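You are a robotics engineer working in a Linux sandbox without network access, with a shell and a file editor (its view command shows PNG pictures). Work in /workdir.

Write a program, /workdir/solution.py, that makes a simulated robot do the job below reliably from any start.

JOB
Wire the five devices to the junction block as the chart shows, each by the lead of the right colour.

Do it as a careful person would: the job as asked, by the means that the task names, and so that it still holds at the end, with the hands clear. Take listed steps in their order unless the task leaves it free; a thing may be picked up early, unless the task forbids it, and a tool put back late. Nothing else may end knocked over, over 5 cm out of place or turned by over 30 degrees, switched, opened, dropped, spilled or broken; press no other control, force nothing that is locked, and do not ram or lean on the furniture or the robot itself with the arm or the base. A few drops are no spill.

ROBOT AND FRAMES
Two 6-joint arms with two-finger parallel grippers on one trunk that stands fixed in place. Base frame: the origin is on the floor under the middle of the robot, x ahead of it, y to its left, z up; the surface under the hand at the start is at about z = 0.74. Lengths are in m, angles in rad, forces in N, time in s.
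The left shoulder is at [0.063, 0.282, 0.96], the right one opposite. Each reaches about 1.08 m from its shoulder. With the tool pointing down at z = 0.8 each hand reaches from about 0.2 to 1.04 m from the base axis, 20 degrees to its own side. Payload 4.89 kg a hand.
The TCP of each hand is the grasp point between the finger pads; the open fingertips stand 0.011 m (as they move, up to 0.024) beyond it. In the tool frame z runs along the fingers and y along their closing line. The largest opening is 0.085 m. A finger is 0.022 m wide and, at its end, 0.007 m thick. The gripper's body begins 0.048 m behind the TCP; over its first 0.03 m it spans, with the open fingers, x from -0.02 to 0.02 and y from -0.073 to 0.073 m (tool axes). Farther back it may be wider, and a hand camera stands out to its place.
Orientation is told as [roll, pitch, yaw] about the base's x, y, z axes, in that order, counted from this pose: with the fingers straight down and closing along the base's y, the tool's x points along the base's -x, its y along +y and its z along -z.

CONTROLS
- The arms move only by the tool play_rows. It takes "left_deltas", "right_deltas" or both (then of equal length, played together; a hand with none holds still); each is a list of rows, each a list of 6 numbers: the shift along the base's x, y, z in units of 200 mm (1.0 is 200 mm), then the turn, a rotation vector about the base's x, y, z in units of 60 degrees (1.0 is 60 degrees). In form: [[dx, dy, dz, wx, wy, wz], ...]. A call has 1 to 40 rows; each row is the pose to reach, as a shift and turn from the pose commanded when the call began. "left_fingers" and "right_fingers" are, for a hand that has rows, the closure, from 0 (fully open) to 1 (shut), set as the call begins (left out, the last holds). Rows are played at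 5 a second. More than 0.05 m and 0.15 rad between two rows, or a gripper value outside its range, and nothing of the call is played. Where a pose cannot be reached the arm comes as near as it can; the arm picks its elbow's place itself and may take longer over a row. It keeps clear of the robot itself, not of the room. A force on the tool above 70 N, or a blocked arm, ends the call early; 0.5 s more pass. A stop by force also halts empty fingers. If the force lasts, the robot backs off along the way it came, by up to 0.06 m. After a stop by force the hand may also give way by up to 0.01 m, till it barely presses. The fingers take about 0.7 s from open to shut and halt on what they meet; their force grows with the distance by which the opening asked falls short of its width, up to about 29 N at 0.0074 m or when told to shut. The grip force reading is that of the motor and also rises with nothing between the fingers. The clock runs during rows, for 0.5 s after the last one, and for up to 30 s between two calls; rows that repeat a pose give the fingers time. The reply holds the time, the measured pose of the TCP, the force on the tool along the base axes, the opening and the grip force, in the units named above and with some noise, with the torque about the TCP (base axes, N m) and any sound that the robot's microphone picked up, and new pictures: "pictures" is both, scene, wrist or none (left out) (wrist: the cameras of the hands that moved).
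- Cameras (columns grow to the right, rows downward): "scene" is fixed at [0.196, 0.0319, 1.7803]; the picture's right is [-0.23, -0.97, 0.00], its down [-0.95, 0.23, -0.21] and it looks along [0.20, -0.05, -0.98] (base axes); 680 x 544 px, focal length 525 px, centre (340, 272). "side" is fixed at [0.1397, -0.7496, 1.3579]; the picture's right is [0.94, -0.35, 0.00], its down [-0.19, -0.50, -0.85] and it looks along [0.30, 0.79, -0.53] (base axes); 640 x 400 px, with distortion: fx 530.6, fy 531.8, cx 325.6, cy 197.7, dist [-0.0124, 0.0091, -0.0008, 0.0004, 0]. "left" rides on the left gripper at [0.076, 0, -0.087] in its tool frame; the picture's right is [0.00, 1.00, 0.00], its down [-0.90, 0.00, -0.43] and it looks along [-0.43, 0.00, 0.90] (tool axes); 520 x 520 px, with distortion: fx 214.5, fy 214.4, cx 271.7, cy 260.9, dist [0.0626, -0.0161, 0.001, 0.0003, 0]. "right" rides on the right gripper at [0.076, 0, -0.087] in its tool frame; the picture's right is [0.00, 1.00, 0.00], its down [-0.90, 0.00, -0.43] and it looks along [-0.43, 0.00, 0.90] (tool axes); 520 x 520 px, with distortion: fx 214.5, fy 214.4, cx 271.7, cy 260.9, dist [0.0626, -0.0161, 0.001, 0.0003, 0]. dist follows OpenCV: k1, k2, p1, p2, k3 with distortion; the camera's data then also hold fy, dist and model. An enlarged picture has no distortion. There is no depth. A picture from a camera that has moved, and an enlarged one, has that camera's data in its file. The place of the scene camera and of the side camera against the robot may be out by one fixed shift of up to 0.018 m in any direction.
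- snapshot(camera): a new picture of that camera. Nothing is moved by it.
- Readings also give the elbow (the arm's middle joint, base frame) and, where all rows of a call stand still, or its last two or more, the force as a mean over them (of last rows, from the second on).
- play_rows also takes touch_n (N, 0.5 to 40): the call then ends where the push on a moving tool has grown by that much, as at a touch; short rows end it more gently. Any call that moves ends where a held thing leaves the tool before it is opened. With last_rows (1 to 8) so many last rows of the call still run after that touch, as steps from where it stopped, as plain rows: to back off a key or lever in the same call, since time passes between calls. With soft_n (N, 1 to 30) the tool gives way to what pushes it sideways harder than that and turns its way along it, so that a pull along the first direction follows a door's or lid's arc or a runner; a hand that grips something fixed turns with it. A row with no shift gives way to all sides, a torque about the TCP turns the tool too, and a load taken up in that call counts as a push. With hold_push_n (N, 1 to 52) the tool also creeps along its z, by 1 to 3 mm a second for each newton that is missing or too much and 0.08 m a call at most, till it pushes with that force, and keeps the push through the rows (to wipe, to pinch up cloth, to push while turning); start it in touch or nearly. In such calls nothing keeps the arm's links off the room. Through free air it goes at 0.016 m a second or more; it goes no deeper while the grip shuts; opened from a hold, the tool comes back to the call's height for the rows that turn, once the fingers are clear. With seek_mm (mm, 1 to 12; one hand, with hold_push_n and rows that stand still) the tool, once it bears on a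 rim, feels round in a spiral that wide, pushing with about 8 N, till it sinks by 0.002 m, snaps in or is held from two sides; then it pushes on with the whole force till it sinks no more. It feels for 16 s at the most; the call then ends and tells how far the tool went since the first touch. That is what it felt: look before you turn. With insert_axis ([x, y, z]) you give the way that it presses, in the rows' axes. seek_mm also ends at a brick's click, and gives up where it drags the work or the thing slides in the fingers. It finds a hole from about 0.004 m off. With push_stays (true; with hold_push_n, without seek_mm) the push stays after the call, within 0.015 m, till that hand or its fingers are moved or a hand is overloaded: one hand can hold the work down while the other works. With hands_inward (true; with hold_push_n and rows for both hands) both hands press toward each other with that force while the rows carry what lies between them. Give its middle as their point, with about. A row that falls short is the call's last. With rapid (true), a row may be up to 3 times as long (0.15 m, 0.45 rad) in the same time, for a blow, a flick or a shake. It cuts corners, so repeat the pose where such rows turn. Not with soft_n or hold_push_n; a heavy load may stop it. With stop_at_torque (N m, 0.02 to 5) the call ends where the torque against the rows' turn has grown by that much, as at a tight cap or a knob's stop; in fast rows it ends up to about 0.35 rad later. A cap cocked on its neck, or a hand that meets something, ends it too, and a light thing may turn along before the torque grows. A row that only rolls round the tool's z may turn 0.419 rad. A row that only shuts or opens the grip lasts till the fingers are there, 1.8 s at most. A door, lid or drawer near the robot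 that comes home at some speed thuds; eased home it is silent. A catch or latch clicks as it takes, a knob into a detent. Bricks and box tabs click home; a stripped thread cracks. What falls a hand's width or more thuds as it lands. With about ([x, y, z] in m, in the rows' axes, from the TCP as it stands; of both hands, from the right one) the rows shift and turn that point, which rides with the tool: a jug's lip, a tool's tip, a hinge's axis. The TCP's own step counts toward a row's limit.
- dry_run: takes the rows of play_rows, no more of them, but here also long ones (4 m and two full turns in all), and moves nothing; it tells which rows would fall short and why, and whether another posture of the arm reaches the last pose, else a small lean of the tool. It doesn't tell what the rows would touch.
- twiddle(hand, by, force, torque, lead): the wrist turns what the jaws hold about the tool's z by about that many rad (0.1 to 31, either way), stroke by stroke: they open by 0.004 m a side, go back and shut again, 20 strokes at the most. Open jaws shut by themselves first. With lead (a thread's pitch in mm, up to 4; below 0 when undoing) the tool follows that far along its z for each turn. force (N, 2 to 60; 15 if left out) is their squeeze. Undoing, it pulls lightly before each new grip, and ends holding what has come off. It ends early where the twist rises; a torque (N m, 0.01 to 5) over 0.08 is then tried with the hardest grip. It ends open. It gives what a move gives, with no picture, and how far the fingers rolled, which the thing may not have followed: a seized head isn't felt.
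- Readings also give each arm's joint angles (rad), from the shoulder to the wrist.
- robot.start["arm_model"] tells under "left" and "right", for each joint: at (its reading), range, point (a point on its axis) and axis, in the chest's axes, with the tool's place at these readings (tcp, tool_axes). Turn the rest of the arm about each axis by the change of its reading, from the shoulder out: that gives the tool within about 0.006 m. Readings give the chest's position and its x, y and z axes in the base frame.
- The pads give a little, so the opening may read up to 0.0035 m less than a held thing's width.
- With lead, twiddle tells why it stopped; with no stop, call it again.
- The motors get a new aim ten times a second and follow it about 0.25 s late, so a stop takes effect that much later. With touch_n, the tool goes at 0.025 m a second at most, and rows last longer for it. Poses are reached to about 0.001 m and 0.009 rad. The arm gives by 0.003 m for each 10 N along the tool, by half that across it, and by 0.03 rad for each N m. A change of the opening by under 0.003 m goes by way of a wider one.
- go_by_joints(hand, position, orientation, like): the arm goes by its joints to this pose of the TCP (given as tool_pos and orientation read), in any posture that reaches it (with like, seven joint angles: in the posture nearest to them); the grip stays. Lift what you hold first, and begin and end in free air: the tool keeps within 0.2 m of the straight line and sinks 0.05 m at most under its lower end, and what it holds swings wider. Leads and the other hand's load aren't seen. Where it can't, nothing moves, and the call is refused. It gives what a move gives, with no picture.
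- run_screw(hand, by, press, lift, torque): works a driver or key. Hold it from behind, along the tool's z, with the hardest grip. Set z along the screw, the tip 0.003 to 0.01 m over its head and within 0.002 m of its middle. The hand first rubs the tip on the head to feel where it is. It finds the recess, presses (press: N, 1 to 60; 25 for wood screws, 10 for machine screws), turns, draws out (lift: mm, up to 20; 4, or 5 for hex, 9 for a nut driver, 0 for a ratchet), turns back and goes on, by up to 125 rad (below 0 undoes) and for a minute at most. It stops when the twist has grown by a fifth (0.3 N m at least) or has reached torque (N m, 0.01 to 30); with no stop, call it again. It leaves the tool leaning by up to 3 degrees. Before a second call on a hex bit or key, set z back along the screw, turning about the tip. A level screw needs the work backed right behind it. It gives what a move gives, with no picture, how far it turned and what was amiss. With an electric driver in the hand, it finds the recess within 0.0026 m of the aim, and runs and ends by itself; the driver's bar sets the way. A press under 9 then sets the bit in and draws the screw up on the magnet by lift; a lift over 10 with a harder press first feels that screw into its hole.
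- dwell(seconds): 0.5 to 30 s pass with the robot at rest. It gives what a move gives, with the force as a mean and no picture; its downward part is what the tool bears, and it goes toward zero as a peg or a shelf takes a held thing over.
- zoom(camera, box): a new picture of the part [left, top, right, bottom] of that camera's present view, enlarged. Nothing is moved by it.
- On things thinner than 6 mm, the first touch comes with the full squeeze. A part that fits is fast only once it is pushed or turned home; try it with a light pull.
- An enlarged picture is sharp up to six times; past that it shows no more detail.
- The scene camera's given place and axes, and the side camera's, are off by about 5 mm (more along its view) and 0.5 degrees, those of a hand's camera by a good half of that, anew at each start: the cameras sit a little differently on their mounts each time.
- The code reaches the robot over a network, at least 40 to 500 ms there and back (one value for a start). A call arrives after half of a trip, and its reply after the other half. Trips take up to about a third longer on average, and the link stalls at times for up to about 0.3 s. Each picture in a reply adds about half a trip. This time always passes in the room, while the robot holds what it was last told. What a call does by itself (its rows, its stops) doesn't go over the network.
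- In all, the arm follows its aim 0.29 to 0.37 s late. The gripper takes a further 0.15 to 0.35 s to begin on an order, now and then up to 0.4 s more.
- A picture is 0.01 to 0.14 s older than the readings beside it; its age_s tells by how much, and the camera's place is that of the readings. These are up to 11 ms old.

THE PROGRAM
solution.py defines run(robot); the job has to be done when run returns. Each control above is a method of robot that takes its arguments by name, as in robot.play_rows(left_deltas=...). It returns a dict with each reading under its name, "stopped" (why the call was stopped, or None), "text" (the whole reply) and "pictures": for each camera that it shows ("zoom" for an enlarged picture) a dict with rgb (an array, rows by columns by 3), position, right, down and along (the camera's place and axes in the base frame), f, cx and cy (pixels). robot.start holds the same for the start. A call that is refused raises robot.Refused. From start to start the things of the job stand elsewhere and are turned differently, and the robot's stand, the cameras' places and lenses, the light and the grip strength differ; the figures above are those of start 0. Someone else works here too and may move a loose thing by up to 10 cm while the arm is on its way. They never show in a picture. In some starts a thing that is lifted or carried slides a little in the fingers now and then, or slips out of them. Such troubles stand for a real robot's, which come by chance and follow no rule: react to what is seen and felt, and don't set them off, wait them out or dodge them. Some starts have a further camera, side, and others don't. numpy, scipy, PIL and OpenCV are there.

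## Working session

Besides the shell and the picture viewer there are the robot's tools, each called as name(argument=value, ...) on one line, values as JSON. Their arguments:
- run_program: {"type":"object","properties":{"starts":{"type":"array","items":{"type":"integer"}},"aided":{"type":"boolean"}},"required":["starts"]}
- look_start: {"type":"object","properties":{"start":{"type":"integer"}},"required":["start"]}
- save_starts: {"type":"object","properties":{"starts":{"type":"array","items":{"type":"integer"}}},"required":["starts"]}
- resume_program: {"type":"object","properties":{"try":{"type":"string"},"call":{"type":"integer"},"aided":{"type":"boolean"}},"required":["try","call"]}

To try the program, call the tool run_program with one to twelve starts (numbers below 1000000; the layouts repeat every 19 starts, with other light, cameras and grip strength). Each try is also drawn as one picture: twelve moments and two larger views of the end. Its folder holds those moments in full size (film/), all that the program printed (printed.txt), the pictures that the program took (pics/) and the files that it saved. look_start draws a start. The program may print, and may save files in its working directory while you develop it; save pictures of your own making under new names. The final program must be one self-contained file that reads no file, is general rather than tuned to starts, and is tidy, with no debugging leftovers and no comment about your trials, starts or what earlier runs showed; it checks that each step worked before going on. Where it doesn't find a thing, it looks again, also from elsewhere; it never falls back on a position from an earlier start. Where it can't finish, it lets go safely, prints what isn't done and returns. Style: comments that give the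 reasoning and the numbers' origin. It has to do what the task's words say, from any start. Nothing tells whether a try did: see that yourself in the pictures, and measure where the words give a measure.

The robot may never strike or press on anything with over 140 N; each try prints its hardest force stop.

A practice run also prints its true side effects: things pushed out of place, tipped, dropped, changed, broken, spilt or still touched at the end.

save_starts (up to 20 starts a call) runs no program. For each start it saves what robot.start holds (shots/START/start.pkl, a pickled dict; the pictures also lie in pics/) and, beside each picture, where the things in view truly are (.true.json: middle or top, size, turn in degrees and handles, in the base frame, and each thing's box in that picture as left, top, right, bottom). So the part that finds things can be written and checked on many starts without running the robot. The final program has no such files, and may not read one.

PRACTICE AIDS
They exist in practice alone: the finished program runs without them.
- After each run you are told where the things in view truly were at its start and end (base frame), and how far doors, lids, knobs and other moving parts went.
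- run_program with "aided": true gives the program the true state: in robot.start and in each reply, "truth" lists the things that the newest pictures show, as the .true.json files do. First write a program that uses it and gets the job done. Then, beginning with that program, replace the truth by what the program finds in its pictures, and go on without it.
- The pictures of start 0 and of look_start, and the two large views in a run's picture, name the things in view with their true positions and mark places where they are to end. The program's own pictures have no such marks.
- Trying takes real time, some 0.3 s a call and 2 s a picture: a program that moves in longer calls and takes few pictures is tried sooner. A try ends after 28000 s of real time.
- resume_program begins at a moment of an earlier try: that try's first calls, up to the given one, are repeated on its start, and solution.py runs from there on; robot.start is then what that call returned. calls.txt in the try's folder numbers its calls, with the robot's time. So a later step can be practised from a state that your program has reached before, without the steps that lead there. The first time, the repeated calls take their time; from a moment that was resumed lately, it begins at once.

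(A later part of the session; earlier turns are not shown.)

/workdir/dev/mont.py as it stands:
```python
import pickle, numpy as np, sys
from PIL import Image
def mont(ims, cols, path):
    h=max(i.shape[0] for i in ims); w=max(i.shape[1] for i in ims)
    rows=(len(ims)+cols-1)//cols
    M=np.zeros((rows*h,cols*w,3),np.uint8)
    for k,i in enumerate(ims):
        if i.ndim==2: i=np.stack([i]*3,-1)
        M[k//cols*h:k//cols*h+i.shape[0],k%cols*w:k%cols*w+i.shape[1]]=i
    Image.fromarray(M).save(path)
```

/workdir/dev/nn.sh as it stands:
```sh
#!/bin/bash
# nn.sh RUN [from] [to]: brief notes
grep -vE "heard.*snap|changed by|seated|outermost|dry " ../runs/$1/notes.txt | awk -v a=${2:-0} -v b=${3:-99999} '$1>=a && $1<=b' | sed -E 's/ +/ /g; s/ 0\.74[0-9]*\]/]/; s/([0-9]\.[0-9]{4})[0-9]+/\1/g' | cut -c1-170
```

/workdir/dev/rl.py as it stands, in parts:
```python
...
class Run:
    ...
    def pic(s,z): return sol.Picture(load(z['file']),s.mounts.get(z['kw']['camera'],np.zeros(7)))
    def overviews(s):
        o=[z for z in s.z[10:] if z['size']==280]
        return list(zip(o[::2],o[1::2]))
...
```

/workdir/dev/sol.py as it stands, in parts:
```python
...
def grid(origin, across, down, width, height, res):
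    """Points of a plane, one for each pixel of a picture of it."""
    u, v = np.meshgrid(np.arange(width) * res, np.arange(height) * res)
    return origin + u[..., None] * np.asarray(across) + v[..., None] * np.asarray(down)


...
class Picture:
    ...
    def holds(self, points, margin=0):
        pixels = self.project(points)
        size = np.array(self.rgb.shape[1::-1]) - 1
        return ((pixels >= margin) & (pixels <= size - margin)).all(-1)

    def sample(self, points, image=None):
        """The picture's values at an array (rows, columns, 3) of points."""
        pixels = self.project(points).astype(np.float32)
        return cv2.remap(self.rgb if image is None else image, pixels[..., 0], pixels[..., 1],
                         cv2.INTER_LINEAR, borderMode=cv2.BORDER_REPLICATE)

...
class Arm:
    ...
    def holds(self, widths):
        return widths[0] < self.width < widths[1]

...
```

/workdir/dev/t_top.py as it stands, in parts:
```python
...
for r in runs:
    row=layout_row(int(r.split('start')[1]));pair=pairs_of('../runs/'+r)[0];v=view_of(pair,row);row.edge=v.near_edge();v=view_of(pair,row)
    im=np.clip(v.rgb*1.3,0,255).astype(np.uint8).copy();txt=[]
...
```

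```bash
cd /workdir/dev; for s in 31 50 126 0; do echo == $s; grep -E "EXP|take high|plug \[" ../runs/028_start$s/notes.txt | sed -E 's/ +/ /g' | head -19; done; grep -h "EXP v7" ../runs/028_*/notes.txt | grep -E "\| \[[^|]*\| \[[^|]*t(5[5-9]|6[0-5]) " | sed -E 's/ +/ /g'
```

```text
== 31
 30 yellow plug [0.5003 0.1334 0.7479] -1.82 score 1.48 room 0.03 crowding 0.0 covered 0
 34 yellow plug [0.5028 0.1339 0.7479] -1.83 score 1.6 room 0.028 crowding 0.0 covered 0
 39 take high -0.0005 width 0.0138
 46 EXP drag 1 0 True | [0, 11, 9]t6 | [9, 9, 1]t60 | [18, 5, 0]t90
 50 EXP v7 1 0 True | [2, 7, 9]t10 | [7, 11, 1]t60 | [-21, 3, -9]t10
 55 EXP arc 1 0 True | [-4, 9, 9]t4 | [9, 11, 1]t60 | [15, 9, 0]t90
 60 EXP drag 1 0.45 True | [5, 16, 9]t10 | [8, 12, 1]t60 | [19, 5, 0]t89
 64 EXP v7 1 0.45 True | [2, 13, 9]t6 | [-3, 4, 0]t91 | [-1, 3, 0]t90
 69 EXP arc 1 0.45 True | [1, 13, 9]t5 | [-5, -5, 0]t90 | [-4, -6, 0]t89
 74 EXP drag 1 -0.45 True | [-1, 13, 9]t4 | [-3, -6, 0]t90 | [-2, -6, 0]t90
 78 EXP v7 1 -0.45 True | [1, 12, 9]t4 | [-2, 0, 0]t91 | [-1, 0, 0]t90
 83 EXP arc 1 -0.45 True | [2, 12, 9]t4 | [-5, -9, 1]t77 | [-4, -10, 1]t86
 88 EXP drag -1 0 False | [-3, 1, 7]t3 | [-1, -2, 7]t4 | [5, -1, 0]t88
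 93 EXP v7 -1 0 False | [-2, 3, 7]t7 | [-5, -3, 7]t4 | [0, -7, 0]t89
 98 EXP arc -1 0 False | [1, -1, 7]t7 | [-3, -1, 7]t1 | [-5, -4, 0]t91
 103 EXP drag 1 0.2 True | [-2, 5, 10]t13 | [-7, -10, 1]t59 | [-6, -10, 1]t85
 107 EXP v7 1 0.2 True | [-2, 11, 9]t3 | [-3, 1, 0]t91 | [-1, 0, 0]t90
 112 EXP arc 1 0.2 True | [0, 14, 9]t5 | [-5, -7, 0]t88 | [-5, -8, 0]t86
 117 EXP drag -1 -0.3 False | [2, 8, 8]t7 | [2, 12, 6]t8 | [3, 7, 0]t91
== 50
 30 yellow plug [0.5009 0.1353 0.7481] -1.85 score 1.45 room 0.029 crowding 0.0 covered 0
 34 yellow plug [0.5031 0.1335 0.7481] -1.82 score 1.6 room 0.028 crowding 0.0 covered 0
 39 take high -0.0012 width 0.0142
 46 EXP arc 1 0 True | [-1, 8, 9]t4 | [14, 6, 1]t60 | [-20, 4, -7]t10
 51 EXP drag 1 0 True | [7, 11, 10]t14 | [10, 9, 1]t60 | [17, 5, 0]t91
 55 EXP v7 1 0 True | [0, 12, 9]t3 | [-4, 3, 0]t91 | [-3, 2, 0]t90
 60 EXP arc 1 0.45 True | [1, 4, 10]t10 | [-3, -1, 0]t91 | [-2, -1, 0]t89
 65 EXP drag 1 0.45 True | [0, 12, 9]t5 | [-7, -7, 1]t59 | [-6, -8, 1]t87
 69 EXP v7 1 0.45 True | [4, 12, 9]t8 | [-2, 2, 0]t91 | [-1, 1, 0]t90
 74 EXP arc 1 -0.45 True | [0, 4, 10]t11 | [-5, -9, 1]t59 | [-4, -10, 1]t89
 79 EXP drag 1 -0.45 True | [1, 14, 9]t4 | [-4, -6, 0]t90 | [-4, -6, 0]t89
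 83 EXP v7 1 -0.45 True | [2, 9, 9]t7 | [-1, -2, 0]t91 | [-1, -2, 0]t89
 88 EXP arc -1 0 False | [-2, 5, 8]t9 | [-2, 5, 8]t8 | [0, -5, 0]t91
 93 EXP drag -1 0 False | [-4, 2, 7]t3 | [-4, 2, 7]t3 | [-4, -1, 0]t91
 98 EXP v7 -1 0 False | [-2, 6, 8]t10 | [-2, 4, 7]t7 | [-3, -1, 0]t91
 103 EXP arc 1 0.2 True | [0, 7, 9]t5 | [-6, -8, 1]t75 | [-5, -9, 1]t81
 108 EXP drag 1 0.2 True | [0, 14, 9]t4 | [-6, -5, 0]t88 | [-5, -6, 0]t86
 112 EXP v7 1 0.2 True | [2, 11, 9]t7 | [-1, 0, 0]t91 | [-1, 0, 0]t90
 117 EXP arc -1 0.3 False | [-2, -9, 5]t5 | [-3, -5, 5]t3 | [0, -2, 0]t91
== 126
 30 yellow plug [0.5007 0.1345 0.7469] -1.84 score 1.41 room 0.029 crowding 0.0 covered 0
 34 yellow plug [0.5011 0.1355 0.7469] -1.83 score 1.6 room 0.029 crowding 0.0 covered 0
 39 take high -0.0006 width 0.0142
 45 EXP v7 1 0 True | [-2, 10, 9]t3 | [5, -5, 0]t91 | [-8, 4, 0]t90
 50 EXP arc 1 0 True | [0, 10, 9]t2 | [-5, -5, 0]t91 | [-5, -3, 0]t90
 55 EXP drag 1 0 True | [-1, 13, 9]t2 | [-2, 0, 0]t91 | [-2, 0, 0]t90
 59 EXP v7 1 0.45 True | [1, 12, 9]t3 | [-7, 3, 0]t91 | [-10, 4, 0]t90
 64 EXP arc 1 0.45 True | [-2, 12, 9]t2 | [-7, -4, 0]t91 | [-8, -3, 0]t90
 69 EXP drag 1 0.45 True | [3, 12, 9]t7 | [-10, -11, 1]t81 | [-10, -11, 1]t81
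 73 EXP v7 1 -0.45 True | [-5, 8, 10]t7 | [-4, -1, 0]t91 | [-4, 0, 0]t91
 78 EXP arc 1 -0.45 True | [0, 12, 9]t3 | [-7, -12, 1]t79 | [-7, -12, 1]t79
 83 EXP drag 1 -0.45 True | [2, 11, 9]t6 | [-6, -11, 1]t89 | [-6, -11, 1]t87
 88 EXP v7 -1 0 False | [-1, 0, 6]t2 | [-3, -2, 6]t4 | [5, -2, 0]t91
 93 EXP arc -1 0 False | [1, 0, 6]t3 | [-3, 0, 6]t2 | [3, 0, 0]t90
 98 EXP drag -1 0 False | [-3, -1, 6]t2 | [4, 3, 5]t8 | [2, -7, 0]t91
 102 EXP v7 1 0.2 True | [2, 8, 8]t6 | [-4, 5, 0]t91 | [-1, 4, 0]t91
 107 EXP arc 1 0.2 True | [0, 13, 8]t3 | [-4, -3, 0]t91 | [-5, -2, 0]t91
 113 EXP drag 1 0.2 False | [13, -17, 1]t88 | [-5, -1, 0]t91 | [-5, -1, 0]t91
== 0
 30 yellow plug [0.5117 0.1105 0.7475] -2.09 score 1.24 room 0.002 crowding 0.0 covered 0
 30 yellow plug [0.5505 0.0899 0.7475] -2.1 score 1.21 room 0.0 crowding 0.0 covered 0
 40 take high 0.0004 width 0.0037
 46 yellow plug [0.4525 0.0623 0.7475] -1.51 score 1.56 room 0.045 crowding 0.0 covered 0
 49 yellow plug [0.4534 0.0627 0.7475] -1.52 score 1.6 room 0.045 crowding 0.0 covered 0
 53 take high 0.0 width 0.0137
 59 EXP v7 1 0 True | [0, 12, 9]t8 | [-8, -17, 1]t98 | [-8, -17, 1]t92
 64 EXP arc 1 0 True | [2, 5, 9]t3 | [-5, -10, 1]t92 | [-4, -11, 0]t90
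 69 EXP drag 1 0 True | [-1, 10, 9]t4 | [-7, -10, 1]t77 | [-5, -10, 1]t92
 73 EXP v7 1 0.45 True | [-3, 9, 9]t8 | [-4, 2, 0]t91 | [-6, 2, 0]t91
 78 EXP arc 1 0.45 True | [-1, 10, 9]t9 | [-6, -8, 0]t89 | [-5, -8, 0]t90
 83 EXP drag 1 0.45 True | [-3, 11, 9]t8 | [-7, -6, 0]t90 | [-6, -7, 1]t83
 87 EXP v7 1 -0.45 True | [-2, 10, 9]t5 | [-5, -1, 0]t91 | [-8, 0, 0]t90
 92 EXP arc 1 -0.45 True | [0, 8, 9]t6 | [-6, -10, 1]t96 | [-5, -11, 0]t89
 97 EXP drag 1 -0.45 True | [-1, 9, 10]t3 | [-8, -11, 1]t83 | [-8, -11, 1]t85
 102 EXP v7 -1 0 False | [-5, 4, 7]t5 | [-1, 0, 6]t4 | [6, -11, 0]t91
 107 EXP arc -1 0 False | [-1, -4, 7]t9 | [0, -6, 7]t12 | [-2, -7, 1]t89
 112 EXP drag -1 0 False | [-1, -3, 4]t10 | [-1, -5, 4]t12 | [-5, 5, 0]t90
 116 EXP v7 1 0.2 True | [-1, 3, 10]t7 | [-5, 0, 0]t91 | [-16, -18, -24]t18
 120 EXP v7 1 0.2 True | [-1, 14, 9]t3 | [-1, 0, 1]t59 | [1, -1, 0]t90
 50 EXP v7 1 0 True | [2, 7, 9]t10 | [7, 11, 1]t60 | [-21, 3, -9]t10
```

```bash
cd /workdir/dev; sed -i "s|    row=layout_row(int(r.split('start')\[1\]));|    row=layout_row(int(r.split('start')[1]));|" t_top.py; python3 t_top.py 026_start105 026_start100 026_start103 026_start117; for s in 105 100; do ./nn.sh 026_start$s 25 70 | grep -vE "pushed|lean|stopped|held"; done; python3 - <<'EOF'
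from geo import *
import rl,sol
ims=[]
for r,sl in(('026_start105',(0.35,0.66,-0.3,0.15)),('026_start100',(0.25,0.56,-0.45,0.0)),('026_start117',(0.2,0.51,0.0,0.45))):
    R=rl.Run(r)
    for pair in R.overviews()[0:3:2]:
        x0,x1,y0,y1=sl
        pts=sol.grid(np.array([x1,y1,0.744]),(0,-1,0),(-1,0,0),750,600,0.0006)
        im=np.zeros((600,750,3),np.uint8)
        for z in pair:
            p=R.pic(z);h=p.holds(pts,1);im[h]=np.clip(p.sample(pts)[h]*1.3,0,255)
        ims.append(im)
mont(ims,2,'../v/a.png')
EOF
```

```text
026_start105 10 blue<white:3@216 white<blue:4@89
026_start100 5 yellow<green:11@93 yellow<green:25@192 blue<white:6@214 [red 50] green<yellow:1@5 white<blue:8@219
026_start103 8 green<yellow:8@58 green<yellow:27@15
026_start117 3 [red 41] red<green:8@143 [red 43] green<red:7@140
 27 edge -0.3439
 30 pile blue on white woven True
 30 pile white on blue woven True
 30 ROUND 0 blue 1 clock 60.7
 30 blue plug [0.4236 0.0779] 2.07 score 1.59 room 0.045 crowding 0.0 covered 0
 30 lay out 0.2 [0.496 0.3651] [0.3798 0.1438 0.7432]
 35 blue plug [0.4238 0.0775] 2.08 score 1.6 room 0.045 crowding 0.0 covered 0
 39 take high -0.0001 width 0.0135
 53 ROUND 1 white 1 clock 161.0
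 53 white plug [0.5679 0.07] -0.25 score 1.54 room 0.027 crowding 1.4 covered 0
 53 white plug [ 0.359 -0.0747] -1.57 score 1.52 room 0.045 crowding 0.0 covered 0
 53 lay out 0.2 [0.4507 0.0802] [ 0.3748 -0.1581 0.7432]
 56 lay out 0.2 [0.4807 0.0501] [ 0.3718 -0.175 0.7432]
 58 lay out 0.1 [0.4507 0.0802] [ 0.3748 -0.1581 0.7432]
 61 white plug [ 0.3595 -0.0749] -1.57 score 1.57 room 0.045 crowding 0.0 covered 0
 65 take high -0.0001 width 0.0138
 27 edge -0.3469
 30 pile blue on white woven True
 30 pile white on blue woven True
 30 ROUND 0 blue 1 clock 47.7
 30 blue plug [ 0.3252 -0.1634] 2.11 score 1.6 room 0.045 crowding 0.0 covered 0
 30 lay out 0.2 [ 0.3325 -0.0196 0.741 ] [0.2739 0.2234 0.741 ]
 33 blue plug [ 0.3241 -0.1648] 2.12 score 1.6 room 0.045 crowding 0.0 covered 0
 37 take high 0.0002 width 0.0136
 51 ROUND 1 blue 1 clock 130.7
 51 blue plug [ 0.3302 -0.0707] -1.63 score 1.6 room 0.045 crowding 0.0 covered 0
 54 blue plug [ 0.3258 -0.0806] -1.68 score 1.6 room 0.045 crowding 0.0 covered 0
 57 take high 0.0088 width 0.025
 62 ROUND 2 blue 2 clock 151.8
 62 blue plug [ 0.318 -0.0814] -1.74 score 1.6 room 0.045 crowding 0.0 covered 0
 65 blue plug [ 0.319 -0.0805] -1.73 score 1.6 room 0.045 crowding 0.0 covered 0
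 69 take high 0.0003 width 0.0139
```

View /workdir/v/a.png

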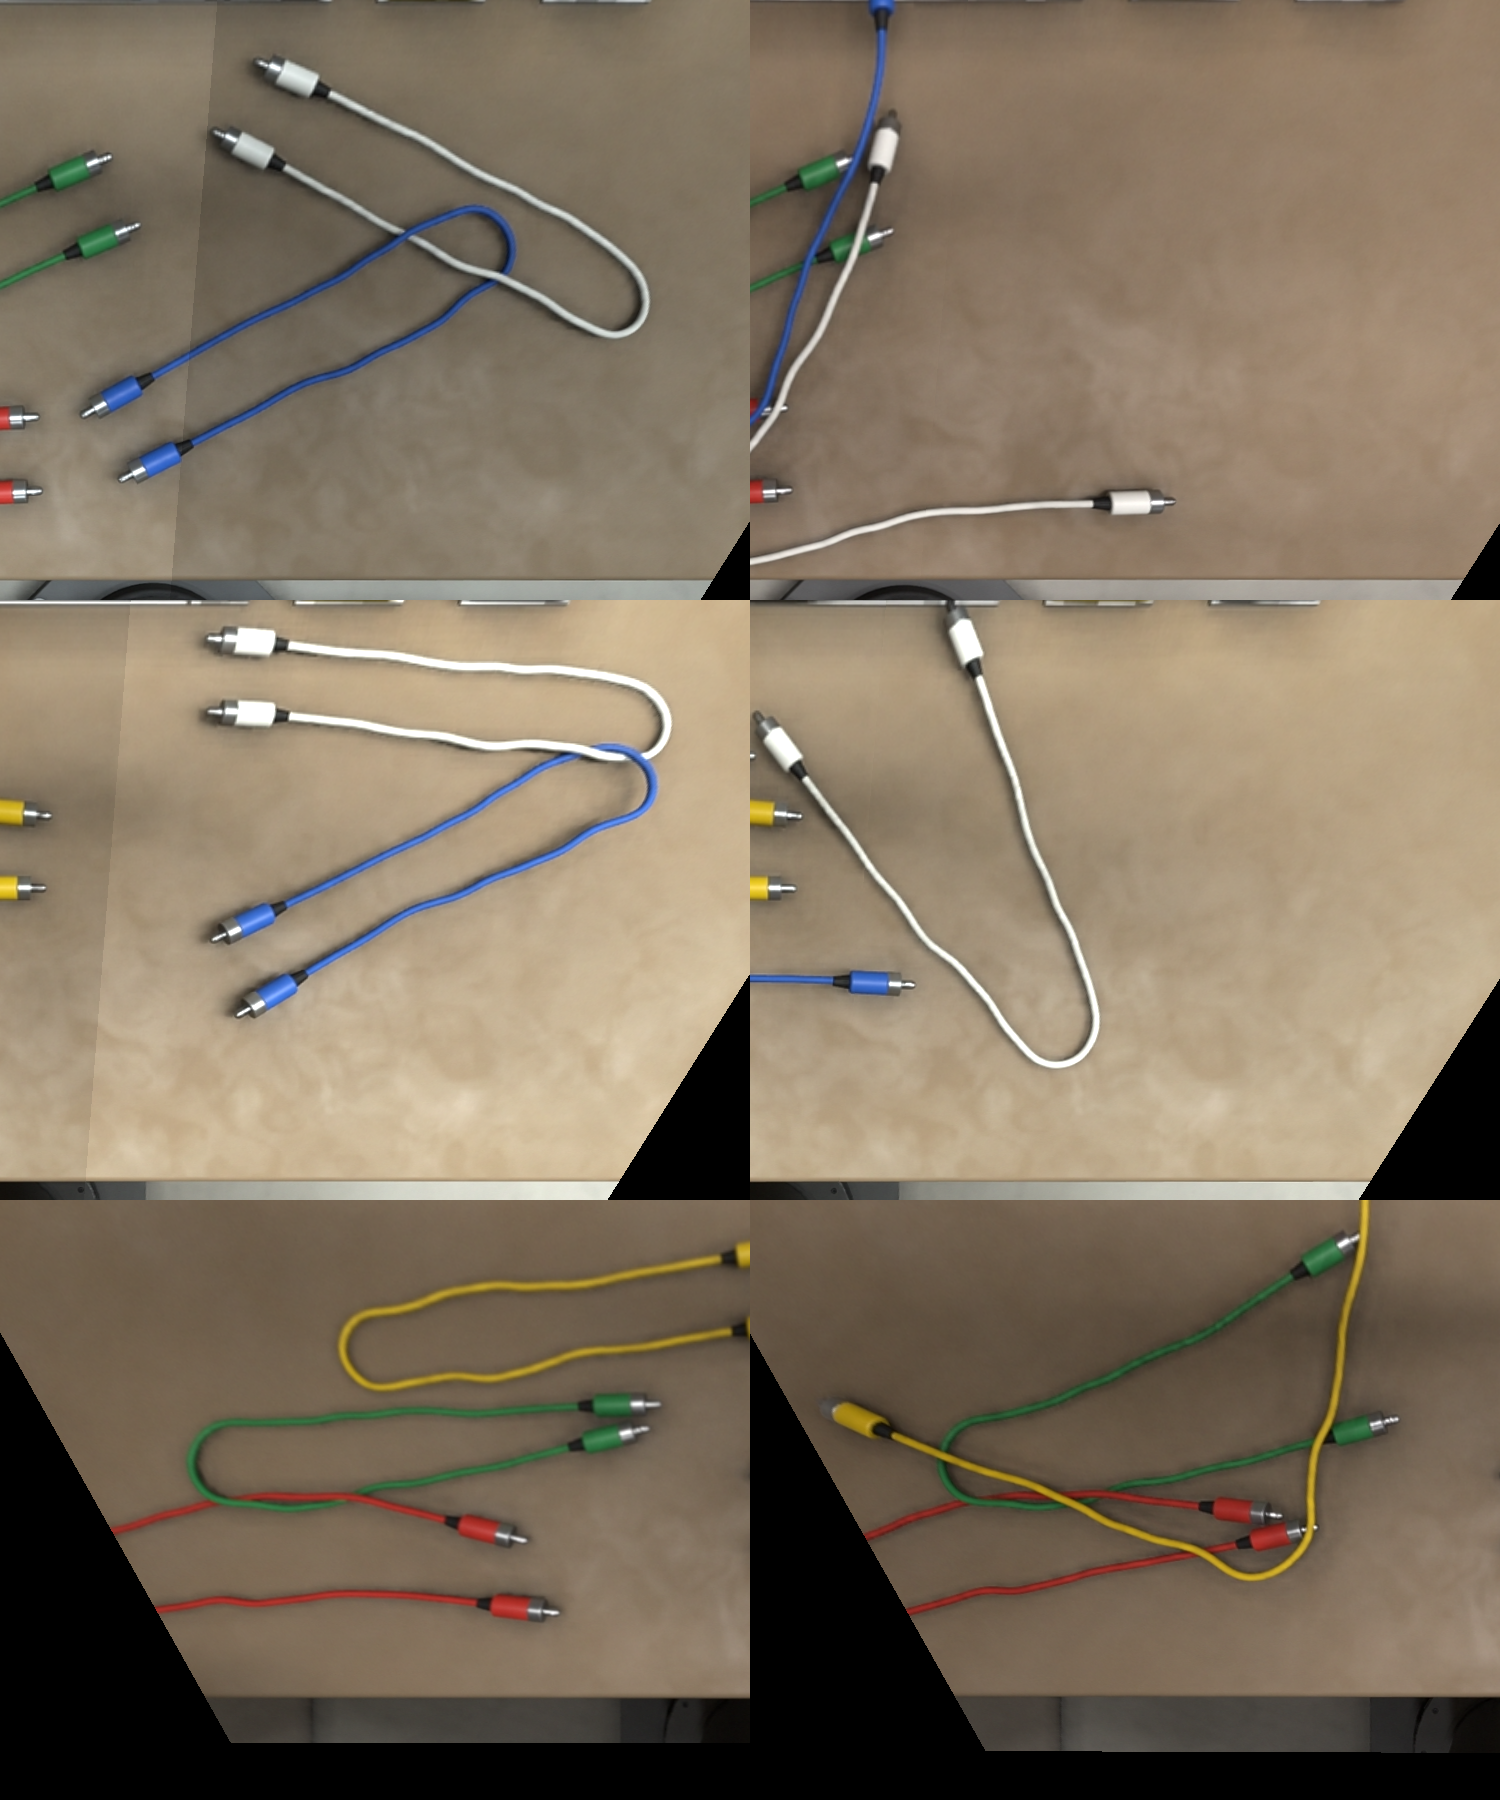

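```bash
cd /workdir/dev; ls; cat build.sh; wc -l src/*.py; cat src/45_grips.py
```

```text
base.py
build.sh
debug.py
e1.py
e2.py
e3.py
e4.py
exp_reach.py
final.py
final_v6.py
first.py
geo.py
hand.pkl
lint.py
mkexp.py
mont.py
nn.sh
ov.py
ovu.py
rl.py
scenes.py
sheet.py
sol.py
src
src_v1
src_v2
src_v3
src_v4
src_v5
src_v6
src_v7
t_ba.py
t_ba2.py
t_chart.py
t_chart2.py
t_chart3.py
t_chart4.py
t_chart5.py
t_col.py
t_dis.py
t_end.py
t_end2.py
t_exp.py
t_first.py
t_half.py
t_half2.py
t_hand.py
t_hand2.py
t_hand3.py
t_hand4.py
t_hand5.py
t_lab.py
t_lay.py
t_lay2.py
t_log.py
t_off.py
t_plan.py
t_reach.py
t_risk.py
t_row.py
t_shifts.py
t_short.py
t_side.py
t_stops.py
t_tab.py
t_top.py
t_tr.py
t_tru.py
x.py
#!/bin/bash
# build.sh [debug|final]: joins the parts into solution.py
cd /workdir/dev; cat src/*.py > sol.py
grep -v 'note(' sol.py > final.py
if [ "$1" = debug ]; then cat sol.py debug.py > ../solution.py; elif [ "$1" = final ]; then cp final.py ../solution.py; fi
   99 src/10_head.py
  182 src/20_row.py
  230 src/30_table.py
  114 src/32_chart.py
   72 src/35_close.py
  161 src/40_arm.py
  185 src/45_grips.py
  508 src/50_job.py
 1551 total


# ------------------------------------------------------------------ where to take hold

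HEEL = np.array([0.011, 0.0, 0.024])    # the fingertips' edge that is lowest when the hand leans back
FINGER = 0.007                          # a fingertip's thickness
# The openings that are read with a barrel and with a cable between the pads, which give a little.
ON_PLUG, ON_CABLE = (0.012, 0.0155), (0.0012, 0.007)
# With less lean the gripper's body meets the tall devices; with more, the pads hold too little.
LEAN = 0.42
# The middle of a held plug's barrel in the tool's axes: 7 mm ahead of the heel, 6.3 mm above it.
HELD = HEEL + np.array([0.007, 0.0, 0.0063]) @ Pose(np.zeros(3), 0, LEAN).axes


class Grip:
    """A place for the open fingers on the table, on either side of something round.

    Each finger keeps the widest gap that leaves it clear of other leads. crowding tells how much
    of them is still under or between the fingers: 0 is nothing, 1 is all over.
    """

    def __init__(self, view, clutter, point, yaw, lean, radius):
        axis, side = heading(yaw), np.cross(UP, heading(yaw))
        point = np.array([point[0], point[1], view.row.table + CABLE_R])
        gaps, self.crowding = [], 0.0
        for sign in (1, -1):
            aside = radius + np.arange(0.002, 0.0145, 0.001)
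            under = view.at(clutter, point + np.linspace(-0.011, 0.011, 12)[:, None, None] * axis
                            + sign * aside[:, None] * side).mean(0)
            costs = {gap: np.sort(under[aside < radius + gap + FINGER + 0.0015])[-3:].mean()
                     for gap in (0.0055, 0.0035, 0.002)}
            gaps.append(min(costs, key=lambda gap: costs[gap] - 10 * gap))
            self.crowding = max(self.crowding, costs[gaps[-1]])
        self.opening = 2 * radius + sum(gaps)
        heel = point - 0.007 * np.sign(lean) * axis + (gaps[0] - gaps[1]) / 2 * side
        heel[2] = view.row.table + 0.0007
        self.pose = placed(HEEL * [np.sign(lean), 1, 1], heel, yaw, lean)
        self.room = view.row.clearance(self.pose.points(hand_outline(self.opening)))


def plug_grip(view, plug, most_crowding):
    """The grip on a plug's barrel; None if the row or another lead is in the way."""
    grip = Grip(view, view.clutter(plug.colour, plug), plug.centre, plug.yaw, LEAN, BARREL_R)
    covered = view.covered(plug.colour, plug.points(patch(np.arange(-0.018, 0.01, 0.001), (0,), BARREL_R)))
    note(f"   {plug.colour} plug", plug.centre, round(plug.yaw, 2), "score", round(plug.score, 2), "room", round(grip.room, 3), "crowding", round(grip.crowding, 2), "covered", covered.sum())
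    crowding = max(grip.crowding, 1.5 * (covered.sum() > 2))    # a cable across it is worse than any beside it
    return grip if grip.room > 0.004 and crowding < most_crowding else None


def cable_grip(view, clutter, point, yaw, turn, lean):
    """A pinch of a cable that runs along yaw, with the hand turned by turn against it."""
    return Grip(view, clutter, point, wrap(yaw + turn), lean, CABLE_R + 0.014 * abs(np.sin(turn)))


class FreeEnd:
    """The end of a lead that has to be laid elsewhere before its plug can be taken.

    points run along its cable from the plug on, yaws are their headings toward it, and beyond is
    the cable's length up to it.
    """

    def __init__(self, view, plug):
        self.view, self.row, self.colour, self.plug = view, view.row, plug.colour, plug
        self.anchors = [self.row.seat(k) + BOOT_END * self.row.inward for k in self.row.holding(plug.colour)]
        self.points, yaws = view.trace(plug)
        self.yaws = yaws + np.pi
        self.beyond = 0.005 * np.arange(len(yaws))
        self.clutter = view.clutter(plug.colour, plug, self.points[:30])
        self.spots, self.spot_costs = view.spots(self.clutter)

    def course(self):
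        """The lead up to its bend at least. What is out of sight of that half runs straight on."""
        unseen = max(CABLE_LENGTH / 2 - self.beyond[-1], 0)
        return np.vstack([self.plug.centre, self.points, self.points[-1] - unseen * heading(self.yaws[-1])])

    def retreat(self, i):
        """How far the lead must be drawn back to get the end beyond point i from under others."""
        along = np.arange(BOOT_END, BARREL_END, 0.001)
        points = np.vstack([self.plug.points(patch(along, (0,), BARREL_R)), self.points[:i]])
        from_tip = PIN_END - np.append(along, BOOT_END - self.beyond[:i])
        covered = from_tip[self.view.covered(self.colour, points)]
        return covered.max() + 0.005 if len(covered) and covered.max() < 0.08 else 0.0

    def landings(self, i):
        """Ways to lay the plug down when point i is held: (cost, swing, the point's top, its end).

        The cable is stiff and the table slippery, so what is beyond the pinch keeps its shape.
        """
        row, plug, pinch = self.row, self.plug, self.points[i]
        length = np.linalg.norm((plug.centre - pinch)[:2])
        costs = self.spot_costs + 0.6 * np.abs(np.linalg.norm(self.spots - plug.centre, axis=1) - 0.06)
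        # The lead's other plug follows lengthwise like a trailer, so only a sideways step parts them.
        for other in self.view.plugs_of(self.colour):
            if other is not plug:
                apart = other.local(self.spots)[:, 1] * np.sign(other.local(plug.centre)[1])
                costs = costs + 8 * np.clip(0.045 - apart, 0, 0.05)
        options = []
        for swing in np.arange(-2.0, 2.1, 0.25):
            rotation = Rotation.from_euler("z", swing)
            toward = rotation.apply(plug.centre - pinch) * [1, 1, 0]
            ends = self.spots - toward
            # Lifted by about its length the end hangs free; it is laid out as the hand comes down.
            tops = ends + max(1 - 0.07 / length, 0) * toward + 0.8 * length * UP
            cost = costs + 0.06 * abs(swing) + 0.3 * max(abs(wrap(plug.yaw + swing - row.yaw)) - 1.5, 0)
            cost = cost + 10 * (cramped(self.spots, plug.yaw + swing, LEAN) + cramped(ends, 0, 0.05))
            for anchor in self.anchors:                 # 6 cm of slack are left toward the socket
                span = np.maximum(np.linalg.norm(ends - anchor, axis=1), np.linalg.norm(tops - anchor, axis=1))
                cost = cost + 20 * np.maximum(span - (CABLE_LENGTH - self.beyond[i] - 0.06), 0)
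            rest = [pinch] if self.anchors else self.course()   # a loose lead stays on the table
            depths = row.local(ends)[:, :1] + rotation.apply(np.subtract(rest, pinch)) @ row.inward
            cost = cost + 2 * (np.maximum(row.edge + 0.04 - depths.min(1), 0) + np.maximum(depths.max(1) + 0.06, 0))
            options += [(cost[n], swing, tops[n], ends[n]) for n in np.argsort(cost)[:3]]
        return sorted(options, key=lambda option: option[0])

    def shifts(self):
        """All the ways to pinch the cable and lay the end on a clear spot."""
        for i in range(5, min(len(self.points) - 3, 60), 3):
            if (self.row.local(self.points[i])[0] < self.row.edge + 0.02
                    or self.anchors and self.beyond[i] > CABLE_LENGTH - 0.12):
                continue
            landings = self.landings(i)
            for turn in (0, 0.6, -0.6, np.pi, np.pi + 0.6, np.pi - 0.6):
                shift = Shift(self, i, turn, landings)
                if shift.way:
                    yield shift


class Shift:
    """A pinch of a free end's cable, and the way on which the hand then lays it down."""

    def __init__(self, end, i, turn, landings):
        self.colour, self.point, self.yaw, self.turn = end.colour, end.points[i], end.yaws[i], turn
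        # A nearly upright hand pinches best, but near a shoulder it has to lean away from that.
        lean = -0.3 * np.sign(np.cos(self.yaw + turn)) if cramped(self.point, self.yaw + turn, 0.12) else 0.12
        self.grip = grip = cable_grip(end.view, end.clutter, self.point, self.yaw, turn, lean)
        self.way, pose = None, grip.pose
        if grip.room < 0.006:
            return
        back = end.retreat(i)
        # The nearer the pinch is to the plug, the surer the outcome; but it must hold no other lead.
        self.cost = (1.5 * end.beyond[i] + grip.crowding + back + 0.1 * abs(np.sin(turn)) + 0.02 * abs(pose.yaw)
                     + 0.5 * abs(lean) + 10 * cramped(self.point, pose.yaw, lean))
        for cost, swing, top, landing in landings:
            # The pads have turned a cable that they met askew; that turn is taken back.
            yaw = pose.yaw + swing - wrap(2 * turn) / 2
            drawn = pose.shifted(0.004 * UP - back * heading(self.yaw))
            way = [drawn, drawn.shifted(0.016 * UP)]
            way += [placed(pose.local(self.point), point, yaw, pose.lean) for point in (top, landing + 0.006 * UP)]
            if all(end.row.clearance(step.points(hand_outline(0.01))) > 0.005
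                   for step in steps([pose] + way, 0.05, 0.3)):
                self.way, self.cost = way, self.cost + cost
                self.info = [round(float(x), 3) for x in (i, turn, lean, back, grip.crowding, cost, swing)]  # note(
                return


def laying_ways(view, colour, start, k, other, width):
    """Ways from the pose start that lift a lead by its plug, and lay it out before socket k.

    Merely dragged along, the second plug would end up anywhere, even over the edge. So the lead is
    lifted till it hangs free, and forward, or one that lies across it would catch behind the hand.
    The lower plug touches down on a clear spot about width toward the other socket. It is on the
    move by then, so that it trails: toppled the other way it would loop the cable and spring off.
    Then the hand sinks as fast as it moves on, which leaves an open V. Later ways ask for less reach.
    """
    row = view.row
    anchor = row.point(BOOT_END - COLLAR_END, row.local(row.sockets[k])[1], CABLE_R)
    side = np.sign((row.sockets[other] - anchor) @ row.left)
    spots, costs = view.spots(view.others(colour))
    aside = side * (spots - anchor) @ row.left
    costs = costs + np.abs(aside - width) + 10 * cramped(spots, 1.3 * side, LEAN)
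    raised = start.shifted(0.06 * UP - max(row.local(start.position)[0] + 0.1, 0) * row.inward)
    for forward, widest, run_up in ((0.2, 0.37, 0.12), (0.2, 0.27, 0.12), (0.1, 0.37, 0.08), (0.0, 0.22, 0.08)):
        depth, along, _ = row.local(start.position + forward * heading(start.yaw))
        depth, along = np.clip(depth, row.edge + 0.1, -0.12), np.clip(along, -0.35, 0.35)
        spot = spots[np.argmin(np.where((aside > 0.17) & (aside < widest), costs, np.inf))]
        half = (spot - anchor) / 2
        bend = anchor + half + side * np.cross(UP, unit(half)) * np.sqrt(max(CABLE_LENGTH ** 2 / 4 - half @ half, 0))
        beyond, onward = spot + run_up * side * row.left, unit(bend - spot)
        # The cable hangs 7 cm behind the plug that is held, and 0.5 m up the other just touches.
        line = ((beyond, 0.58), (beyond, 0.535), (spot + 0.04 * onward, 0.485), (spot + 0.1 * onward, 0.44),
                (bend, 0.25))
        top, *down = (placed(HELD, point + 0.07 * row.inward + height * UP, row.yaw, LEAN) for point, height in line)
        note("   lay out", forward, spot, bend)
        yield ([raised, Pose(row.point(depth, along, 0.27), start.yaw, LEAN),
                Pose(row.point(-0.13, along, 0.58), row.yaw, LEAN), top], down)
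```

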